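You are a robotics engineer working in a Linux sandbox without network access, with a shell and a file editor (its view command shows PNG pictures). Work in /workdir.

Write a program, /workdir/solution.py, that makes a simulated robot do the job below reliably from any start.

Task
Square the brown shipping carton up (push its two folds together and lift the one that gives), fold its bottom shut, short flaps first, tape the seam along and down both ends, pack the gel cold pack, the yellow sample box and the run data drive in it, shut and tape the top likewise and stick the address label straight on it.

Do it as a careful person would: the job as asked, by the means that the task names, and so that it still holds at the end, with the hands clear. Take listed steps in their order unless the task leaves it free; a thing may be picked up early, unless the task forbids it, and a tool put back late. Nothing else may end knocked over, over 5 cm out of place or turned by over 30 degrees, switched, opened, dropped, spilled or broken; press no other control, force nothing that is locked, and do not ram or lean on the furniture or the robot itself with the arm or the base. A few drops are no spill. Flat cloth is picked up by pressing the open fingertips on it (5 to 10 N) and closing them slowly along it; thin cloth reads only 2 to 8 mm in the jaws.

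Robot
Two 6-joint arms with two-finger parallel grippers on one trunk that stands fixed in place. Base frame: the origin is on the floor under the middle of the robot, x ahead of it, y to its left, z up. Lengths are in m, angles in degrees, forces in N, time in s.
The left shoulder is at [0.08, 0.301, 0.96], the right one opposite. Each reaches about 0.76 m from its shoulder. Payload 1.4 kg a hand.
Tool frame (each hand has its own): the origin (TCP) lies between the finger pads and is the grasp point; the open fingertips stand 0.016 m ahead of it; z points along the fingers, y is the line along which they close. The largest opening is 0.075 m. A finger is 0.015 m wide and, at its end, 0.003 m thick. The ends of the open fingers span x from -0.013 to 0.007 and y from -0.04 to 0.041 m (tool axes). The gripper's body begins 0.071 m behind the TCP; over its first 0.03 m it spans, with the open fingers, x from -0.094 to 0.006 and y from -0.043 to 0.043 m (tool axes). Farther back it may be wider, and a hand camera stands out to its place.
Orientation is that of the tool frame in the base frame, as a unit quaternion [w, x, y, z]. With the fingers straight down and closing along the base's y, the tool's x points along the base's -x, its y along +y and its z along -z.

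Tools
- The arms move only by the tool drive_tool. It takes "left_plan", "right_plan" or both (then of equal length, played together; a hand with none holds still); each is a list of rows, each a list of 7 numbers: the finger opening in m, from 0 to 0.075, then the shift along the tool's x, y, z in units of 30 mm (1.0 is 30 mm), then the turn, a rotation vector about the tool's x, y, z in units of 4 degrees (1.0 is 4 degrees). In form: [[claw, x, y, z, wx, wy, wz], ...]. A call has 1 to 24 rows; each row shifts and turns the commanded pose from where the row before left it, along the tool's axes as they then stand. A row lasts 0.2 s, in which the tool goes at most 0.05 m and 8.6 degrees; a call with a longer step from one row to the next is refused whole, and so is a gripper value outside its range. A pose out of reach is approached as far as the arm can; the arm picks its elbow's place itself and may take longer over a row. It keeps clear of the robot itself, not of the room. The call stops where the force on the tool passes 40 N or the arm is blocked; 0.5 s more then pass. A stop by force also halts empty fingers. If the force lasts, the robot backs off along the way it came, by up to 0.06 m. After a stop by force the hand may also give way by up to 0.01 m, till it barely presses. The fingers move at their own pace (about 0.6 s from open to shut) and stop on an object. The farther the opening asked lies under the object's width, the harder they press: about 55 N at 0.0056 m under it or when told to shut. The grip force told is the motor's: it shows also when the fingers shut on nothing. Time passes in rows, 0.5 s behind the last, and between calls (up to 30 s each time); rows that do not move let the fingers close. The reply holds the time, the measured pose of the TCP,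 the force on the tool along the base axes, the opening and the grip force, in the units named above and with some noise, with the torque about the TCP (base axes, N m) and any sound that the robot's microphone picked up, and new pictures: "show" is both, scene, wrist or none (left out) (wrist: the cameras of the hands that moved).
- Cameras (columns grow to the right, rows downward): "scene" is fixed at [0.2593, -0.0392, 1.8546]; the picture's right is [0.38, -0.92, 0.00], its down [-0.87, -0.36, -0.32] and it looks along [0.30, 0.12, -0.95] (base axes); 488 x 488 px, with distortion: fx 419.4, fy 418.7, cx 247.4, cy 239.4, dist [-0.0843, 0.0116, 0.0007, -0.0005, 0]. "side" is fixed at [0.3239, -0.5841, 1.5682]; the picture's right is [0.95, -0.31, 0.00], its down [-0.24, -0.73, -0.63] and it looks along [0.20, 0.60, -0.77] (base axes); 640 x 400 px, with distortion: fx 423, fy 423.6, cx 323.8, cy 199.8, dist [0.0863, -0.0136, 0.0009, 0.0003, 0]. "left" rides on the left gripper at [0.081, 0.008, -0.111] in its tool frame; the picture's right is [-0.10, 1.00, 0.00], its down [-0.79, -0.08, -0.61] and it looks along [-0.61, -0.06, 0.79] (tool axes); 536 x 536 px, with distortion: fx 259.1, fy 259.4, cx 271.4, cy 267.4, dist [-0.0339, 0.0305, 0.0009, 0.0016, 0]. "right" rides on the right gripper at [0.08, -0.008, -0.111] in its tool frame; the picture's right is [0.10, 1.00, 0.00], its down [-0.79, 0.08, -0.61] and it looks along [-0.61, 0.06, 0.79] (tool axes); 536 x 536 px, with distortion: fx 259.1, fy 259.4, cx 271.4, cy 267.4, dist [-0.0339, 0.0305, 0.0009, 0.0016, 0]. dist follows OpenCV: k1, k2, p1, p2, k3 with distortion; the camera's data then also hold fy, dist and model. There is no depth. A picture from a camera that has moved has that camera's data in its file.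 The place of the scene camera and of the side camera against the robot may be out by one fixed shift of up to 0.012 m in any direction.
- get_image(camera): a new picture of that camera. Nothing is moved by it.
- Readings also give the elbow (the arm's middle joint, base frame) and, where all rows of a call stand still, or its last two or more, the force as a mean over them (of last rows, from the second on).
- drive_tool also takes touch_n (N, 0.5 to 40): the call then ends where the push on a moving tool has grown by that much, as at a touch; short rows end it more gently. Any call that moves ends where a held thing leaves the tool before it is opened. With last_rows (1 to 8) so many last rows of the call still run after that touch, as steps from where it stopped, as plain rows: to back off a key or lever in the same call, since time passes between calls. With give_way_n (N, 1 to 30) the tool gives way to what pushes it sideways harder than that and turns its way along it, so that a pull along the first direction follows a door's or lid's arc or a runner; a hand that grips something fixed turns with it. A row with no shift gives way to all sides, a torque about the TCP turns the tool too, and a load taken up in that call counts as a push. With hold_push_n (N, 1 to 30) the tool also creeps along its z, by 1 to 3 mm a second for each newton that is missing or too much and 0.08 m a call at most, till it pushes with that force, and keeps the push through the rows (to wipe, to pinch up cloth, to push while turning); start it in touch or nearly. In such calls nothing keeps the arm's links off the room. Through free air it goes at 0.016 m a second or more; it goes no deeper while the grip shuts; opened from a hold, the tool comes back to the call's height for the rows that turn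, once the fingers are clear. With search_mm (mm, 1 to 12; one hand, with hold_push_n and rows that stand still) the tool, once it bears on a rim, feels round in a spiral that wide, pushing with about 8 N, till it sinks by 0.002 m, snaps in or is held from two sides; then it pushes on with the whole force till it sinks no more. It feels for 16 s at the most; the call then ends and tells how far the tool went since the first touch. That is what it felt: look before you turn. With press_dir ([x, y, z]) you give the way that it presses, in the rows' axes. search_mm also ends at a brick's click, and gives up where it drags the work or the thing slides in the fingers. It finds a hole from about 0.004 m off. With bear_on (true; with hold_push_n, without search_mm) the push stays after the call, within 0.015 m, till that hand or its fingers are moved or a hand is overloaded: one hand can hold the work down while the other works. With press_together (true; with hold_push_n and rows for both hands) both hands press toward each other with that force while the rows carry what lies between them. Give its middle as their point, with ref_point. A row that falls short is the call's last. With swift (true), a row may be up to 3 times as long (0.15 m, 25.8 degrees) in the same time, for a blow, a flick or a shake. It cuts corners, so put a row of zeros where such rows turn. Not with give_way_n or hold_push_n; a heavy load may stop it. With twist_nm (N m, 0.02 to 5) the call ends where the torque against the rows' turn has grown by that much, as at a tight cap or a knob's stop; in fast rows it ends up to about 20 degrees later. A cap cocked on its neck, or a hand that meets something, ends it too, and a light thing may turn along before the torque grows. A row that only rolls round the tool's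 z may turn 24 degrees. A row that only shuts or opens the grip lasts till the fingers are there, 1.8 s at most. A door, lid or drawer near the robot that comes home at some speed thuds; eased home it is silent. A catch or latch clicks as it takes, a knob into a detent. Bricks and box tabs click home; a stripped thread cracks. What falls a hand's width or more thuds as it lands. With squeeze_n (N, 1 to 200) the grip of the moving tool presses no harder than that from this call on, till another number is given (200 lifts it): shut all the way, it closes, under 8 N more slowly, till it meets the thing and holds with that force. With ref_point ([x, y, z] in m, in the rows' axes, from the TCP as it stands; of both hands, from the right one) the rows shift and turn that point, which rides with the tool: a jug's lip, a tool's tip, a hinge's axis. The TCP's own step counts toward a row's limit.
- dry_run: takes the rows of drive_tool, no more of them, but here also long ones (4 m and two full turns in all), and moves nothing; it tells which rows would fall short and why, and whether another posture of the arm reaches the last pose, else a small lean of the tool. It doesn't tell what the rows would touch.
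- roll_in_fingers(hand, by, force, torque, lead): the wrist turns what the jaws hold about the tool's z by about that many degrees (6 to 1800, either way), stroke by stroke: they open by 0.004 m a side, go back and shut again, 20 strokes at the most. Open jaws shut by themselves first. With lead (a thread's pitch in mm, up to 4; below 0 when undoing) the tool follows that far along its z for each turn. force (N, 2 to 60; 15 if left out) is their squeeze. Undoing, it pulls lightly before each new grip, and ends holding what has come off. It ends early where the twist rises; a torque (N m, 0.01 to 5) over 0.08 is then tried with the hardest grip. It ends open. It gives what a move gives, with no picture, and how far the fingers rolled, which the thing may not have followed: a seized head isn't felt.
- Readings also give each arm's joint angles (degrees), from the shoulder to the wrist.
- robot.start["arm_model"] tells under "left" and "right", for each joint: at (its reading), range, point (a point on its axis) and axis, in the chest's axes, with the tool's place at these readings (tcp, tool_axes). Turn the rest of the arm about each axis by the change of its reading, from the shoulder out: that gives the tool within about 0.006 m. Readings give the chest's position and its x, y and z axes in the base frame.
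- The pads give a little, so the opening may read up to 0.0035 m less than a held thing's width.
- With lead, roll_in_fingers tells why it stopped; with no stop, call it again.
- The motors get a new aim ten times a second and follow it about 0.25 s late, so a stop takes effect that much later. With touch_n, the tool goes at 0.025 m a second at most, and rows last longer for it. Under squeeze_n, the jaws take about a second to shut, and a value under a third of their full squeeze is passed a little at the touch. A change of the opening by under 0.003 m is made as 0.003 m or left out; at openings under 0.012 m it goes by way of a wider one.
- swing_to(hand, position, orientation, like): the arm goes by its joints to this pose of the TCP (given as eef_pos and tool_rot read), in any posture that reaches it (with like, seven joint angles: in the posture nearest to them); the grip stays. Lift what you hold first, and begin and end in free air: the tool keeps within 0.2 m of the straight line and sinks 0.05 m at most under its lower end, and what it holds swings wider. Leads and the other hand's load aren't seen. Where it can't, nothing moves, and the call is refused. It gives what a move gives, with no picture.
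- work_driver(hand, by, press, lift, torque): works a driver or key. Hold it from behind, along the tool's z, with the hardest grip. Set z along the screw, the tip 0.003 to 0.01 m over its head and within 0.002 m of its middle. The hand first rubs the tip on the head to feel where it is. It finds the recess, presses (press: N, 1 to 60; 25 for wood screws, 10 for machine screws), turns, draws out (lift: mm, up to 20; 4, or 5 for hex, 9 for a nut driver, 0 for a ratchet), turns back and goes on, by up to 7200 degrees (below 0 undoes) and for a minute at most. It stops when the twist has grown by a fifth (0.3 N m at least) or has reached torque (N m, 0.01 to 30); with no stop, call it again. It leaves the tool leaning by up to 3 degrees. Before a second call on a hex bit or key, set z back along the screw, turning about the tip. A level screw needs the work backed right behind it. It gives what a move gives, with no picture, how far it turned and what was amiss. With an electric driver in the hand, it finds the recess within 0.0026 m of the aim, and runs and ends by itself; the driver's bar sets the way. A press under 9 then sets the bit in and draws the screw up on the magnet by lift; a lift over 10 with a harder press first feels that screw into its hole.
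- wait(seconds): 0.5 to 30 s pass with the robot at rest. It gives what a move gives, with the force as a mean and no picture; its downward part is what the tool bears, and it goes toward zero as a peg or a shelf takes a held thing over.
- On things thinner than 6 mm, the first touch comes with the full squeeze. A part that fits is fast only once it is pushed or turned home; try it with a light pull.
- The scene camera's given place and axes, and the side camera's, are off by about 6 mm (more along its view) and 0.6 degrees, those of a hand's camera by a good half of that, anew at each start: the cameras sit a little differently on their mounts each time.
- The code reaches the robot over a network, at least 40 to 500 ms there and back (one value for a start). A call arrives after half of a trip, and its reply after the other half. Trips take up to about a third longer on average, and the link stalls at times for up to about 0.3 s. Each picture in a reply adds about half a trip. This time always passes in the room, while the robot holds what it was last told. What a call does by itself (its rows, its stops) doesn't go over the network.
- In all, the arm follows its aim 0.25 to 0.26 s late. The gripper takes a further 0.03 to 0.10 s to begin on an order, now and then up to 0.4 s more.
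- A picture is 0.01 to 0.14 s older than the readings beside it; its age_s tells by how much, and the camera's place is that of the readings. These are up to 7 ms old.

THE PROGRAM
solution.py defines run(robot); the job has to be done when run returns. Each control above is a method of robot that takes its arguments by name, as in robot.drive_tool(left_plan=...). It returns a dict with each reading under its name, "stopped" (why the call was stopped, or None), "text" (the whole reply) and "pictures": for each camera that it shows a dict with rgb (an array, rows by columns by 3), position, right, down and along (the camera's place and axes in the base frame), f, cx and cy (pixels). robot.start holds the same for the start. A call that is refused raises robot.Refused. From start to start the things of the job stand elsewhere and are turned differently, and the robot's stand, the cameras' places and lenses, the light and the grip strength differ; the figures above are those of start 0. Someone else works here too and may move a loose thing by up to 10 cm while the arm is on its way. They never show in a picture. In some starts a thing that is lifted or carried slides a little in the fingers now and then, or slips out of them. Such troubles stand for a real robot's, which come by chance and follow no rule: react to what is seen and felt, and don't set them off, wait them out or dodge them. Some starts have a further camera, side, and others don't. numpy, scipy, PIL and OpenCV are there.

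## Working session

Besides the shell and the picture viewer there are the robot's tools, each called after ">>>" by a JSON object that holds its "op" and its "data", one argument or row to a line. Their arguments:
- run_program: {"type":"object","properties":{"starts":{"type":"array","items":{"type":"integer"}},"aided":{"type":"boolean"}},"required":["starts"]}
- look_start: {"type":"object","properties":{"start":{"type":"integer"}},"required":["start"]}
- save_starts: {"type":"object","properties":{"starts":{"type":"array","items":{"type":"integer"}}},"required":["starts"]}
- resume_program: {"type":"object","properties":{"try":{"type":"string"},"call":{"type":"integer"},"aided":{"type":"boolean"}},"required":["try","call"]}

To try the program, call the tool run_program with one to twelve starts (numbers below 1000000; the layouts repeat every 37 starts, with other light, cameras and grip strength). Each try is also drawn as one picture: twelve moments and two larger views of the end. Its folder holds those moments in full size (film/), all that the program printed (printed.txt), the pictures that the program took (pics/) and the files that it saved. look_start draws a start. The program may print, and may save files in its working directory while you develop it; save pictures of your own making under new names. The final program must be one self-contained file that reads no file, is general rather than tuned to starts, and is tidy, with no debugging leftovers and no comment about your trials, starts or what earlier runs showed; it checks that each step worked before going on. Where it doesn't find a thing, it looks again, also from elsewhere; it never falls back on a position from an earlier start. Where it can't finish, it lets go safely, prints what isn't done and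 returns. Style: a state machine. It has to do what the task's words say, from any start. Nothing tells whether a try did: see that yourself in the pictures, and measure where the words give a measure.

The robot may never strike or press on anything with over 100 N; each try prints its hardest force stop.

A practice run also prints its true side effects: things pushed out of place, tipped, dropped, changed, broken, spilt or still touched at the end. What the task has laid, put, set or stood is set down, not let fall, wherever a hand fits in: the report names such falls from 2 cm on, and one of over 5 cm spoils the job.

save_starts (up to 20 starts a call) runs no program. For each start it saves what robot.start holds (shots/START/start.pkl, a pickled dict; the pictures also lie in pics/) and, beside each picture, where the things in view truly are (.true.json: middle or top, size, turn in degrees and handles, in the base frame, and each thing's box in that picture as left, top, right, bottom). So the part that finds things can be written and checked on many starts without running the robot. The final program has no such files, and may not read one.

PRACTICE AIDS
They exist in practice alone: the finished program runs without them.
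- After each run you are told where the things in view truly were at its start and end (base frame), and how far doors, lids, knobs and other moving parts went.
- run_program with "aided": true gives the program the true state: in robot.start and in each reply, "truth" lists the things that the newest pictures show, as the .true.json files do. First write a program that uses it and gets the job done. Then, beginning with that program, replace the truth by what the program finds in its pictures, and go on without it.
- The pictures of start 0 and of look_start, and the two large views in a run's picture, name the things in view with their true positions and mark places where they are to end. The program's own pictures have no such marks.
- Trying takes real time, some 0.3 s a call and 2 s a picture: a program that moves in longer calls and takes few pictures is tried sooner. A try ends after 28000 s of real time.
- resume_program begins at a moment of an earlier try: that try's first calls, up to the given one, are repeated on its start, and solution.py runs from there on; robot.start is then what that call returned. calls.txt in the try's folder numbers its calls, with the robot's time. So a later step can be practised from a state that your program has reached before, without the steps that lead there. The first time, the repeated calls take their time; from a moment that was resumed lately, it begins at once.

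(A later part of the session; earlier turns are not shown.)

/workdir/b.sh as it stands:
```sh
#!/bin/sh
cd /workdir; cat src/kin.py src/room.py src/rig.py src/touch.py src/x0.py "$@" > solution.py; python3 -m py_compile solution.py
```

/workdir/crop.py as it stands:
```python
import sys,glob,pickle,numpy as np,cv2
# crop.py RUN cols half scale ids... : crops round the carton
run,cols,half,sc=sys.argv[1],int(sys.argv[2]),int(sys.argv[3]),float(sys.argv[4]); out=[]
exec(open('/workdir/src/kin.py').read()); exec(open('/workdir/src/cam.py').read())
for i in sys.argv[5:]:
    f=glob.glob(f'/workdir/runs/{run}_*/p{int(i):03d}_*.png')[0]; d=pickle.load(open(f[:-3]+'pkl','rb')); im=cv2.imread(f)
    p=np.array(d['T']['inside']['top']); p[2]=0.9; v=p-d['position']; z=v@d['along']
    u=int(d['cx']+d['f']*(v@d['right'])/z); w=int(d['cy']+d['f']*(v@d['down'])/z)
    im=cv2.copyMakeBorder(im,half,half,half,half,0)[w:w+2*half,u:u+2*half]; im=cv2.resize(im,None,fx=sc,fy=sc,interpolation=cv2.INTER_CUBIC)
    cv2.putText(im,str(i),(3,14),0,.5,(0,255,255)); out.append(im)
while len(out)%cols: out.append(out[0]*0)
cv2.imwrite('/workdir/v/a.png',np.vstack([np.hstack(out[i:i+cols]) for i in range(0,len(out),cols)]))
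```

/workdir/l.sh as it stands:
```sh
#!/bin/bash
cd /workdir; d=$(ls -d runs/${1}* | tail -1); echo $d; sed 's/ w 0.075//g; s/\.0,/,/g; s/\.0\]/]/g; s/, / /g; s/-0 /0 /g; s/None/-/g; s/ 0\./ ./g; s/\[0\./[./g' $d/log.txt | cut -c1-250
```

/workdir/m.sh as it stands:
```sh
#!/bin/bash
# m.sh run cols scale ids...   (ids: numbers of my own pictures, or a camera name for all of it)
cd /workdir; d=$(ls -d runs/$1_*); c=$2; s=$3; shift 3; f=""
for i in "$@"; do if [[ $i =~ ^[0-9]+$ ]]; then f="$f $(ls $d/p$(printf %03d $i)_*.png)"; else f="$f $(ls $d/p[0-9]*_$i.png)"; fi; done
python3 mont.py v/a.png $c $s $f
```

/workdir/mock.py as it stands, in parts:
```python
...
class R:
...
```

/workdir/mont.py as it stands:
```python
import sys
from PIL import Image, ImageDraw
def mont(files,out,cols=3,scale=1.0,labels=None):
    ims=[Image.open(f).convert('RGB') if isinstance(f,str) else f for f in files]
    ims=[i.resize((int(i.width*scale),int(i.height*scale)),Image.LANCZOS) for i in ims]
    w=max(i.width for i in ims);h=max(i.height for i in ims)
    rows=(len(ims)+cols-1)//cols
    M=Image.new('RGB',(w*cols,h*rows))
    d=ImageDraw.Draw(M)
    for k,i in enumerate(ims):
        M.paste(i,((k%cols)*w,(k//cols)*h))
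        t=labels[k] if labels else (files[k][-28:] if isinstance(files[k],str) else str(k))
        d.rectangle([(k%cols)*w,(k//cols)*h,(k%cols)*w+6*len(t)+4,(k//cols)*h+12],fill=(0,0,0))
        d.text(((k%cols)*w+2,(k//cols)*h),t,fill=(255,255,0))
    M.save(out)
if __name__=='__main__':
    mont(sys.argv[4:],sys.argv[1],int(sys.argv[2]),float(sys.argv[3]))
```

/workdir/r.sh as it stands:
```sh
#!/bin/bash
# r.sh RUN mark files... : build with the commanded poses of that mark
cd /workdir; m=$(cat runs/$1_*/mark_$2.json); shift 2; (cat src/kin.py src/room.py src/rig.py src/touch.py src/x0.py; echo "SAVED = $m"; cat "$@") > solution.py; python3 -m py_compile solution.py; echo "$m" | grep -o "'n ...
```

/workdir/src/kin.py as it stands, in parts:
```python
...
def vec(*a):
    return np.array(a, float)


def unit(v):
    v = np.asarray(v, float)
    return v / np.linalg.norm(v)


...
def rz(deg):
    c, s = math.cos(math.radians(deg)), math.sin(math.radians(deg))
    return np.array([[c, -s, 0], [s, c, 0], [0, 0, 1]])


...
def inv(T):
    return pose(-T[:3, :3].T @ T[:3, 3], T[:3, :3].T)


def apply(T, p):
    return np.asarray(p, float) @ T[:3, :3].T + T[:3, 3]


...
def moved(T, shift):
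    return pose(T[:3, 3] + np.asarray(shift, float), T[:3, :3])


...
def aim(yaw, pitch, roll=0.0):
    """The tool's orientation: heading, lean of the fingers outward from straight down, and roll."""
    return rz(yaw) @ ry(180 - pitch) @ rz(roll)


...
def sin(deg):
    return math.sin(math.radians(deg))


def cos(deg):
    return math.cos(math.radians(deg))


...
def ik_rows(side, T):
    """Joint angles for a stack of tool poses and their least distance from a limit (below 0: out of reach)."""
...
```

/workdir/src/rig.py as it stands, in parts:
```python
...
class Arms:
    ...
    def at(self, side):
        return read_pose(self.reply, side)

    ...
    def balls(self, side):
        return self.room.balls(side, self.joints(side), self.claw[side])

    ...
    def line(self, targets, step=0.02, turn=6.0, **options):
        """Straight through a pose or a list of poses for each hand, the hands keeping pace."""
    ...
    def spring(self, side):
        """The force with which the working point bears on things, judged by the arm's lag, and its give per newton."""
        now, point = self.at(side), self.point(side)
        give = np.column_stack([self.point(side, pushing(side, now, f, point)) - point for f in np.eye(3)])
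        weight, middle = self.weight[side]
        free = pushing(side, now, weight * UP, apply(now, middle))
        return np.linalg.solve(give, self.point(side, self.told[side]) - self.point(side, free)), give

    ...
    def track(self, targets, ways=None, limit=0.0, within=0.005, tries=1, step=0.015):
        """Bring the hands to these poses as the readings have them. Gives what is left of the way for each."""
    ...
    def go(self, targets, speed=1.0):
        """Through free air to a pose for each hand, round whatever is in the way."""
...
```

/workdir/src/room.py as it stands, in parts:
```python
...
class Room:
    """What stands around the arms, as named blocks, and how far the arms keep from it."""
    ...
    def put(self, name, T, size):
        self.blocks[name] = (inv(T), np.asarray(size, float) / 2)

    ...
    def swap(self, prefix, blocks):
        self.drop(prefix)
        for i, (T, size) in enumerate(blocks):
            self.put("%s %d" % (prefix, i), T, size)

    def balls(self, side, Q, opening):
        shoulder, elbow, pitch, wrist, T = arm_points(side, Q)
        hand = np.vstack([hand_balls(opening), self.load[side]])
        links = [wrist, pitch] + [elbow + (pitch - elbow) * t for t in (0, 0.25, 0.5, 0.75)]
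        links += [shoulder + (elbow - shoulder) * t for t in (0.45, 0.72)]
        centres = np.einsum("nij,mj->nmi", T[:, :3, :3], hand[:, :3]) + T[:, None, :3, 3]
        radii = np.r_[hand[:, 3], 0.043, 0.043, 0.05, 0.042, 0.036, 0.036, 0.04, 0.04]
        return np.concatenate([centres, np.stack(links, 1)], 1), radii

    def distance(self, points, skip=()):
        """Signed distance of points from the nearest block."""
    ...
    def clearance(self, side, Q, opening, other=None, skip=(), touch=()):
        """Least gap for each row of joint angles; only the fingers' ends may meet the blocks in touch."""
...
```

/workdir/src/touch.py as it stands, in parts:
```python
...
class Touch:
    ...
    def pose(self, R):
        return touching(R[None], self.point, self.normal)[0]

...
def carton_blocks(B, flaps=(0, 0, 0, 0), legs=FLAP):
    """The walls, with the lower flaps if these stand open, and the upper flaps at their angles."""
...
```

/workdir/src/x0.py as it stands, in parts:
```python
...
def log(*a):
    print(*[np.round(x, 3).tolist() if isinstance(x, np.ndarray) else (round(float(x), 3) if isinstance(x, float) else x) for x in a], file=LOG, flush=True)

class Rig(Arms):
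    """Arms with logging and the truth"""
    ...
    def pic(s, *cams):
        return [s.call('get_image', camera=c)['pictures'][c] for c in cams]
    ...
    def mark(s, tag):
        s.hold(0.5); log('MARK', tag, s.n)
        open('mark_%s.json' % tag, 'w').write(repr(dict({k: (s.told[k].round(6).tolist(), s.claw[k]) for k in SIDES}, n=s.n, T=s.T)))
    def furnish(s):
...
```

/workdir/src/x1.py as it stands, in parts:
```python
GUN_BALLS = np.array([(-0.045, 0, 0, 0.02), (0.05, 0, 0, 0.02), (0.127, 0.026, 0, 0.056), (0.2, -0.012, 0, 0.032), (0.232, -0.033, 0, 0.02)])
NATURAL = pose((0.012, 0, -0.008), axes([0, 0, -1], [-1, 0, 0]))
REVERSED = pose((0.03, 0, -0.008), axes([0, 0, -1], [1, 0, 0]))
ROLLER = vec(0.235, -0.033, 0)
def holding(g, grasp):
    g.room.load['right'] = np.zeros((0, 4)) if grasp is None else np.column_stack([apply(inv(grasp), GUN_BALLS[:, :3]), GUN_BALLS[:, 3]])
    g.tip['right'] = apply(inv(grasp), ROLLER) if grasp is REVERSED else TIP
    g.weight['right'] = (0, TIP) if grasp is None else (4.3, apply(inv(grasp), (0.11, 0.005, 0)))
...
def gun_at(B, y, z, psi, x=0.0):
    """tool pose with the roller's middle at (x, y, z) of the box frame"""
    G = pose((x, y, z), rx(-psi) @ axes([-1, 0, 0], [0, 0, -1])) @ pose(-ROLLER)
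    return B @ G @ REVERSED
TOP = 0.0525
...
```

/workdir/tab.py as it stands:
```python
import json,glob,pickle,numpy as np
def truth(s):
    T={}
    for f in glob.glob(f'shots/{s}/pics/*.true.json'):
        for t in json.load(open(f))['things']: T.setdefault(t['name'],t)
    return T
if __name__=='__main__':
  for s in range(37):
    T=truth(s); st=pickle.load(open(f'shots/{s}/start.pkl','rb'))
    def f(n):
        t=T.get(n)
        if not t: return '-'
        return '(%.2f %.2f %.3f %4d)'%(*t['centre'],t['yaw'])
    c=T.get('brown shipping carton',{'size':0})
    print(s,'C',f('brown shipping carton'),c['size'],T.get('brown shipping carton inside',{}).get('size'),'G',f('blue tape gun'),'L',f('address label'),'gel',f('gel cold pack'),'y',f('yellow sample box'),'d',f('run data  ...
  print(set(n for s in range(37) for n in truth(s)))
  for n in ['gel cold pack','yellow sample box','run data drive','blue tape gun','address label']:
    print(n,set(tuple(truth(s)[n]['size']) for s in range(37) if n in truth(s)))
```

>>> {"op": "resume_program", "data": {
  "try": "033_start3",
  "call": 258,
  "aided": true
}}

```text
start 3: the program ran to its end; ended at 527 s after 49 calls; force stops 0; side effects: parcel gun is still touched; parcel back bottom is still touched; picture: runs/035_start3/film.png
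truly, at the start (base frame, m): brown shipping carton middle [0.489, 0.168, 0.742], turned -91.0 degrees; gel cold pack middle [0.426, 0.609, 0.757], turned -134.0 degrees; brown shipping carton inside top [0.444, 0.168, 0.828], turned -91.0 degrees; yellow sample box middle [0.485, 0.538, 0.765], turned -137.0 degrees; run data drive middle [0.544, 0.467, 0.754], turned -141.0 degrees; address label middle [0.391, -0.358, 0.821], turned -88.0 degrees; brown shipping carton back bottom flap middle [0.392, -0.001, 0.752], turned to 0.0 degrees (shut 90.0, open 0.0); brown shipping carton right bottom flap middle [0.396, -0.036, 0.745], turned to -0.0 degrees (shut 90.0, open 0.0); brown shipping carton front bottom flap middle [0.395, 0.169, 0.742], turned to 0.0 degrees (shut 90.0, open 0.0); brown shipping carton back wall middle [0.486, -0.002, 0.752], turned to 178.0 degrees (shut 90.0, open 0.0); brown shipping carton left bottom flap middle [0.399, 0.204, 0.749], turned to 0.0 degrees (shut 90.0, open 0.0); blue tape gun middle [0.43, -0.203, 0.774], turned 12.0 degrees; brown shipping carton left wall middle [0.489, 0.203, 0.749], turned to 2.0 degrees (shut 90.0, open 0.0); brown shipping carton back top flap middle [0.58, -0.004, 0.752], turned to 0.0 degrees (shut 90.0, open 0.0); outgoing goods board middle [0.485, 0.538, 0.742], turned -140.0 degrees; brown shipping carton front top flap middle [0.583, 0.166, 0.742], turned to 0.0 degrees (shut 90.0, open 0.0)
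truly, at the end (base frame, m): brown shipping carton middle [0.438, 0.028, 0.876], turned -44.0 degrees; gel cold pack middle [0.426, 0.609, 0.757], turned -134.0 degrees; brown shipping carton inside top [0.499, 0.089, 0.921], turned -44.0 degrees; yellow sample box middle [0.485, 0.538, 0.765], turned -137.0 degrees; run data drive middle [0.544, 0.467, 0.754], turned -141.0 degrees; address label middle [0.391, -0.358, 0.821], turned -88.0 degrees; brown shipping carton back bottom flap middle [0.534, 0.116, 0.927], turned to 90.3 degrees (shut 90.0, open 0.0); brown shipping carton back wall middle [0.564, 0.147, 0.876], turned to 92.2 degrees (shut 90.0, open 0.0); blue tape gun middle [0.446, 0.145, 1.091], turned -37.0 degrees; brown shipping carton left bottom flap middle [0.443, 0.142, 0.916], turned to 100.2 degrees (shut 90.0, open 0.0); brown shipping carton right bottom flap middle [0.558, 0.033, 0.922], turned to 91.0 degrees (shut 90.0, open 0.0); brown shipping carton front bottom flap middle [0.468, 0.058, 0.927], turned to 90.4 degrees (shut 90.0, open 0.0); brown shipping carton left wall middle [0.414, 0.173, 0.876], turned to 87.8 degrees (shut 90.0, open 0.0); brown shipping carton back top flap middle [0.563, 0.146, 0.783], turned to 1.1 degrees (shut 90.0, open 0.0); brown shipping carton left top flap middle [0.414, 0.173, 0.787], turned to 0.0 degrees (shut 90.0, open 0.0); brown shipping carton front top flap middle [0.439, 0.028, 0.783], turned to 1.3 degrees (shut 90.0, open 0.0)
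truly, parts that move: brown shipping carton back bottom flap turns from 90 (shut) to 0 (open) degrees: 0 at the start, 0 to 90.3 on the way, 90.3 at the end; brown shipping carton right bottom flap turns from 90 (shut) to 0 (open) degrees: -0 at the start, -0 to 91.1 on the way, 91 at the end; brown shipping carton front bottom flap turns from 90 (shut) to 0 (open) degrees: 0 at the start, 0 to 90.4 on the way, 90.4 at the end; brown shipping carton back wall turns from 90 (shut) to 0 (open) degrees: 178 at the start, 92.2 to 178 on the way, 92.2 at the end; brown shipping carton left bottom flap turns from 90 (shut) to 0 (open) degrees: 0 at the start, 0 to 100.2 on the way, 100.2 at the end; brown shipping carton left wall turns from 90 (shut) to 0 (open) degrees: 2 at the start, 2 to 87.8 on the way, 87.8 at the end; brown shipping carton back top flap turns from 90 (shut) to 0 (open) degrees: 0 at the start, 0 to 2.3 on the way, 1.1 at the end; brown shipping carton front top flap turns from 90 (shut) to 0 (open) degrees: 0 at the start, 0 to 1.3 on the way, 1.3 at the end
```

```bash
cd /workdir && ./l.sh | sed 's/ top .*//'; python3 crop.py 035 5 80 1.7 7 8 9 10 14 15 17 19 21 23
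```

```text
runs/035_start3
free #260 roller [.008 -0.164 -0.002] F [1 0 -0] herr [-0.008 .01 .005] box [0 0] 90.3 []
(-0.14 -0.055) #262 roller [.009 -0.146 -0.016] F [1 2 1] herr [-0.011 .005 .004] box [0 0] 90.3 []
(-0.14 -0.055) #264 roller [.012 -0.145 -0.006] F [1 4 1] herr [-0.011 .004 .005] box [0 0] 90.3 []
  >>#265 ['heard: rip']
(-0.14 -0.03) #266 roller [.014 -0.144 .011] F [-1 4 3] herr [-0.011 .003 .004] box [0 0] 90.3 []
  >>#267 ['heard: rip']
(-0.14 -0.005) #268 roller [.006 -0.12 .062] F [0 3 1] herr [.001 .037 -0.002] box [0 0] 90.3 []
(-0.138 .012) #270 roller [-0.002 -0.086 .069] F [0 0 1] herr [-0.009 .007 .005] box [0 0] 90.3 []
(-0.125 .014) #272 roller [.003 -0.121 .063] F [1 0 1] herr [-0.009 .007 .005] box [0 0] 90.3 []
(-0.11 .012) #274 roller [.01 -0.103 .06] F [1 0 -1] herr [-0.009 .007 .005] box [0 0] 90.3 []
(-0.08 .012) #276 roller [.014 -0.084 .06] F [1 0 -2] herr [-0.01 .008 .005] box [0 0] 90.3 []
  >>#277 ['heard: snap rip']
(-0.05 .012) #278 roller [.015 -0.054 .06] F [0 0 -3] herr [-0.01 .008 .005] box [0 0] 90.3 []
  BOX  #280 [.44 .026 .876] -47.0 90 wall 87.8 bot [100.2 91.1 90.4 90.3]
MARK part 281
  BOX let go #283 [.438 .028 .876] -44.0 90 wall 87.8 bot [100.2 91.1 90.4 90.3]
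 #287 l [.553 .145 .948] F [4 1 11] w .0 r [.547 .062 1.144] F [3 3 -0] w .022
  BOX side #287 [.438 .027 .876] -44.0 90 wall 87.8 bot [100.2 91.1 90.4 90.3]
MARK side 288
  >>#289 ['heard: rip']
(-0.01 .012) #290 roller [.013 -0.014 .061] F [1 0 -4] herr [-0.009 .007 .005] box [0 .006] 90.3 []
  >>#291 ['heard: rip']
(0.03 .012) #292 roller [.011 .034 .061] F [2 0 -6] herr [-0.01 .008 .005] box [0 .006] 90.3 []
  >>#293 ['right hand out of reach approached as far as the arm can: row 6 (row 6: the arm would meet the other arm; short by .01 m and 1.0 degrees)' 'heard: rip']
(0.07 .012) #294 roller [.009 .061 .063] F [1 0 -5] herr [-0.011 .008 .003] box [0 .006] 90.3 []
  >>#295 ['right hand out of reach approached as far as the arm can: row 1 (row 1: the arm would meet the other arm; short by .013 m and 2.0 degrees)']
(0.11 .012) #296 roller [.009 .061 .063] F [1 0 -5] herr [-0.011 .008 .003] box [0 .006] 90.3 []
  >>#297 ['right hand out of reach approached as far as the arm can: row 1 (row 1: the arm would meet the other arm; short by .014 m and 3.0 degrees)']
(0.132 .01) #298 roller [.009 .061 .063] F [1 0 -5] herr [-0.011 .008 .003] box [0 .006] 90.3 []
  >>#299 ['right hand out of reach approached as far as the arm can: row 1 (row 1: the arm would meet the other arm; short by .015 m and 3.0 degrees)']
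(0.14 -0.002) #300 roller [.009 .061 .063] F [1 0 -5] herr [-0.011 .008 .003] box [0 .006] 90.3 []
  >>#301 ['right hand out of reach approached as far as the arm can: row 1 (row 1: the arm would meet the other arm; short by .014 m and 3.0 degrees)']
(0.136 -0.025) #302 roller [.009 .061 .063] F [1 0 -5] herr [-0.011 .008 .003] box [0 .006] 90.3 []
  >>#303 ['right hand out of reach approached as far as the arm can: row 1 (row 1: the arm would meet the other arm; short by .013 m and 3.0 degrees)']
(0.136 -0.055) #304 roller [.009 .061 .063] F [1 0 -5] herr [-0.01 .007 .003] box [0 .006] 90.3 []
  BOX  #306 [.438 .028 .876] -44.0 90 wall 87.8 bot [100.2 91 90.4 90.3]
MARK down 307
```

View /workdir/v/a.png

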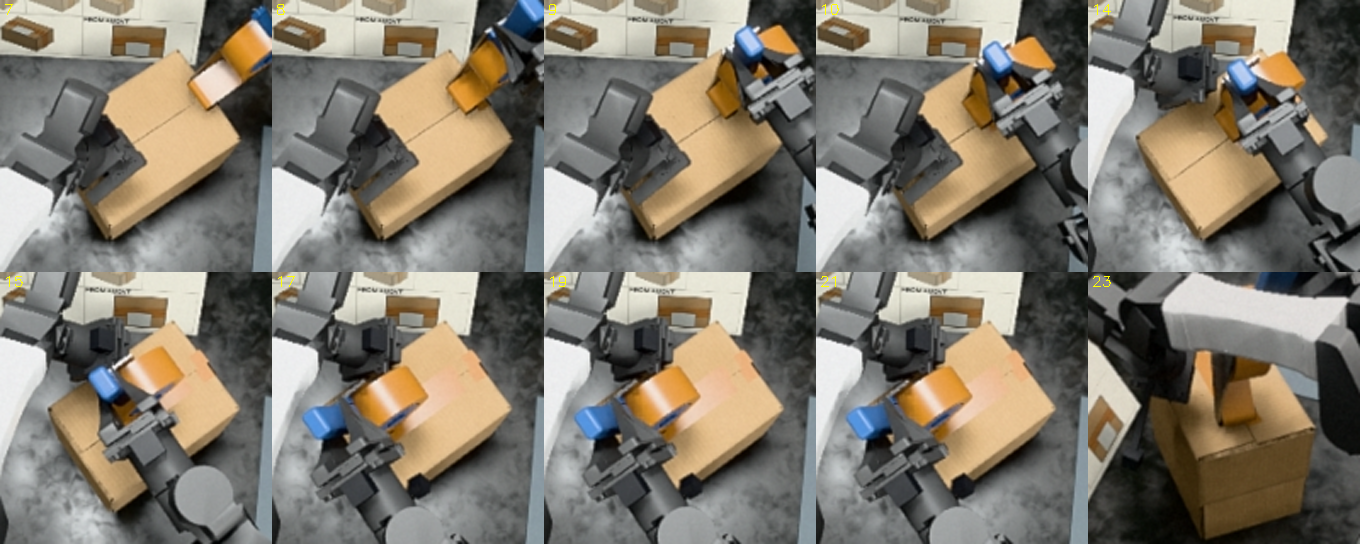

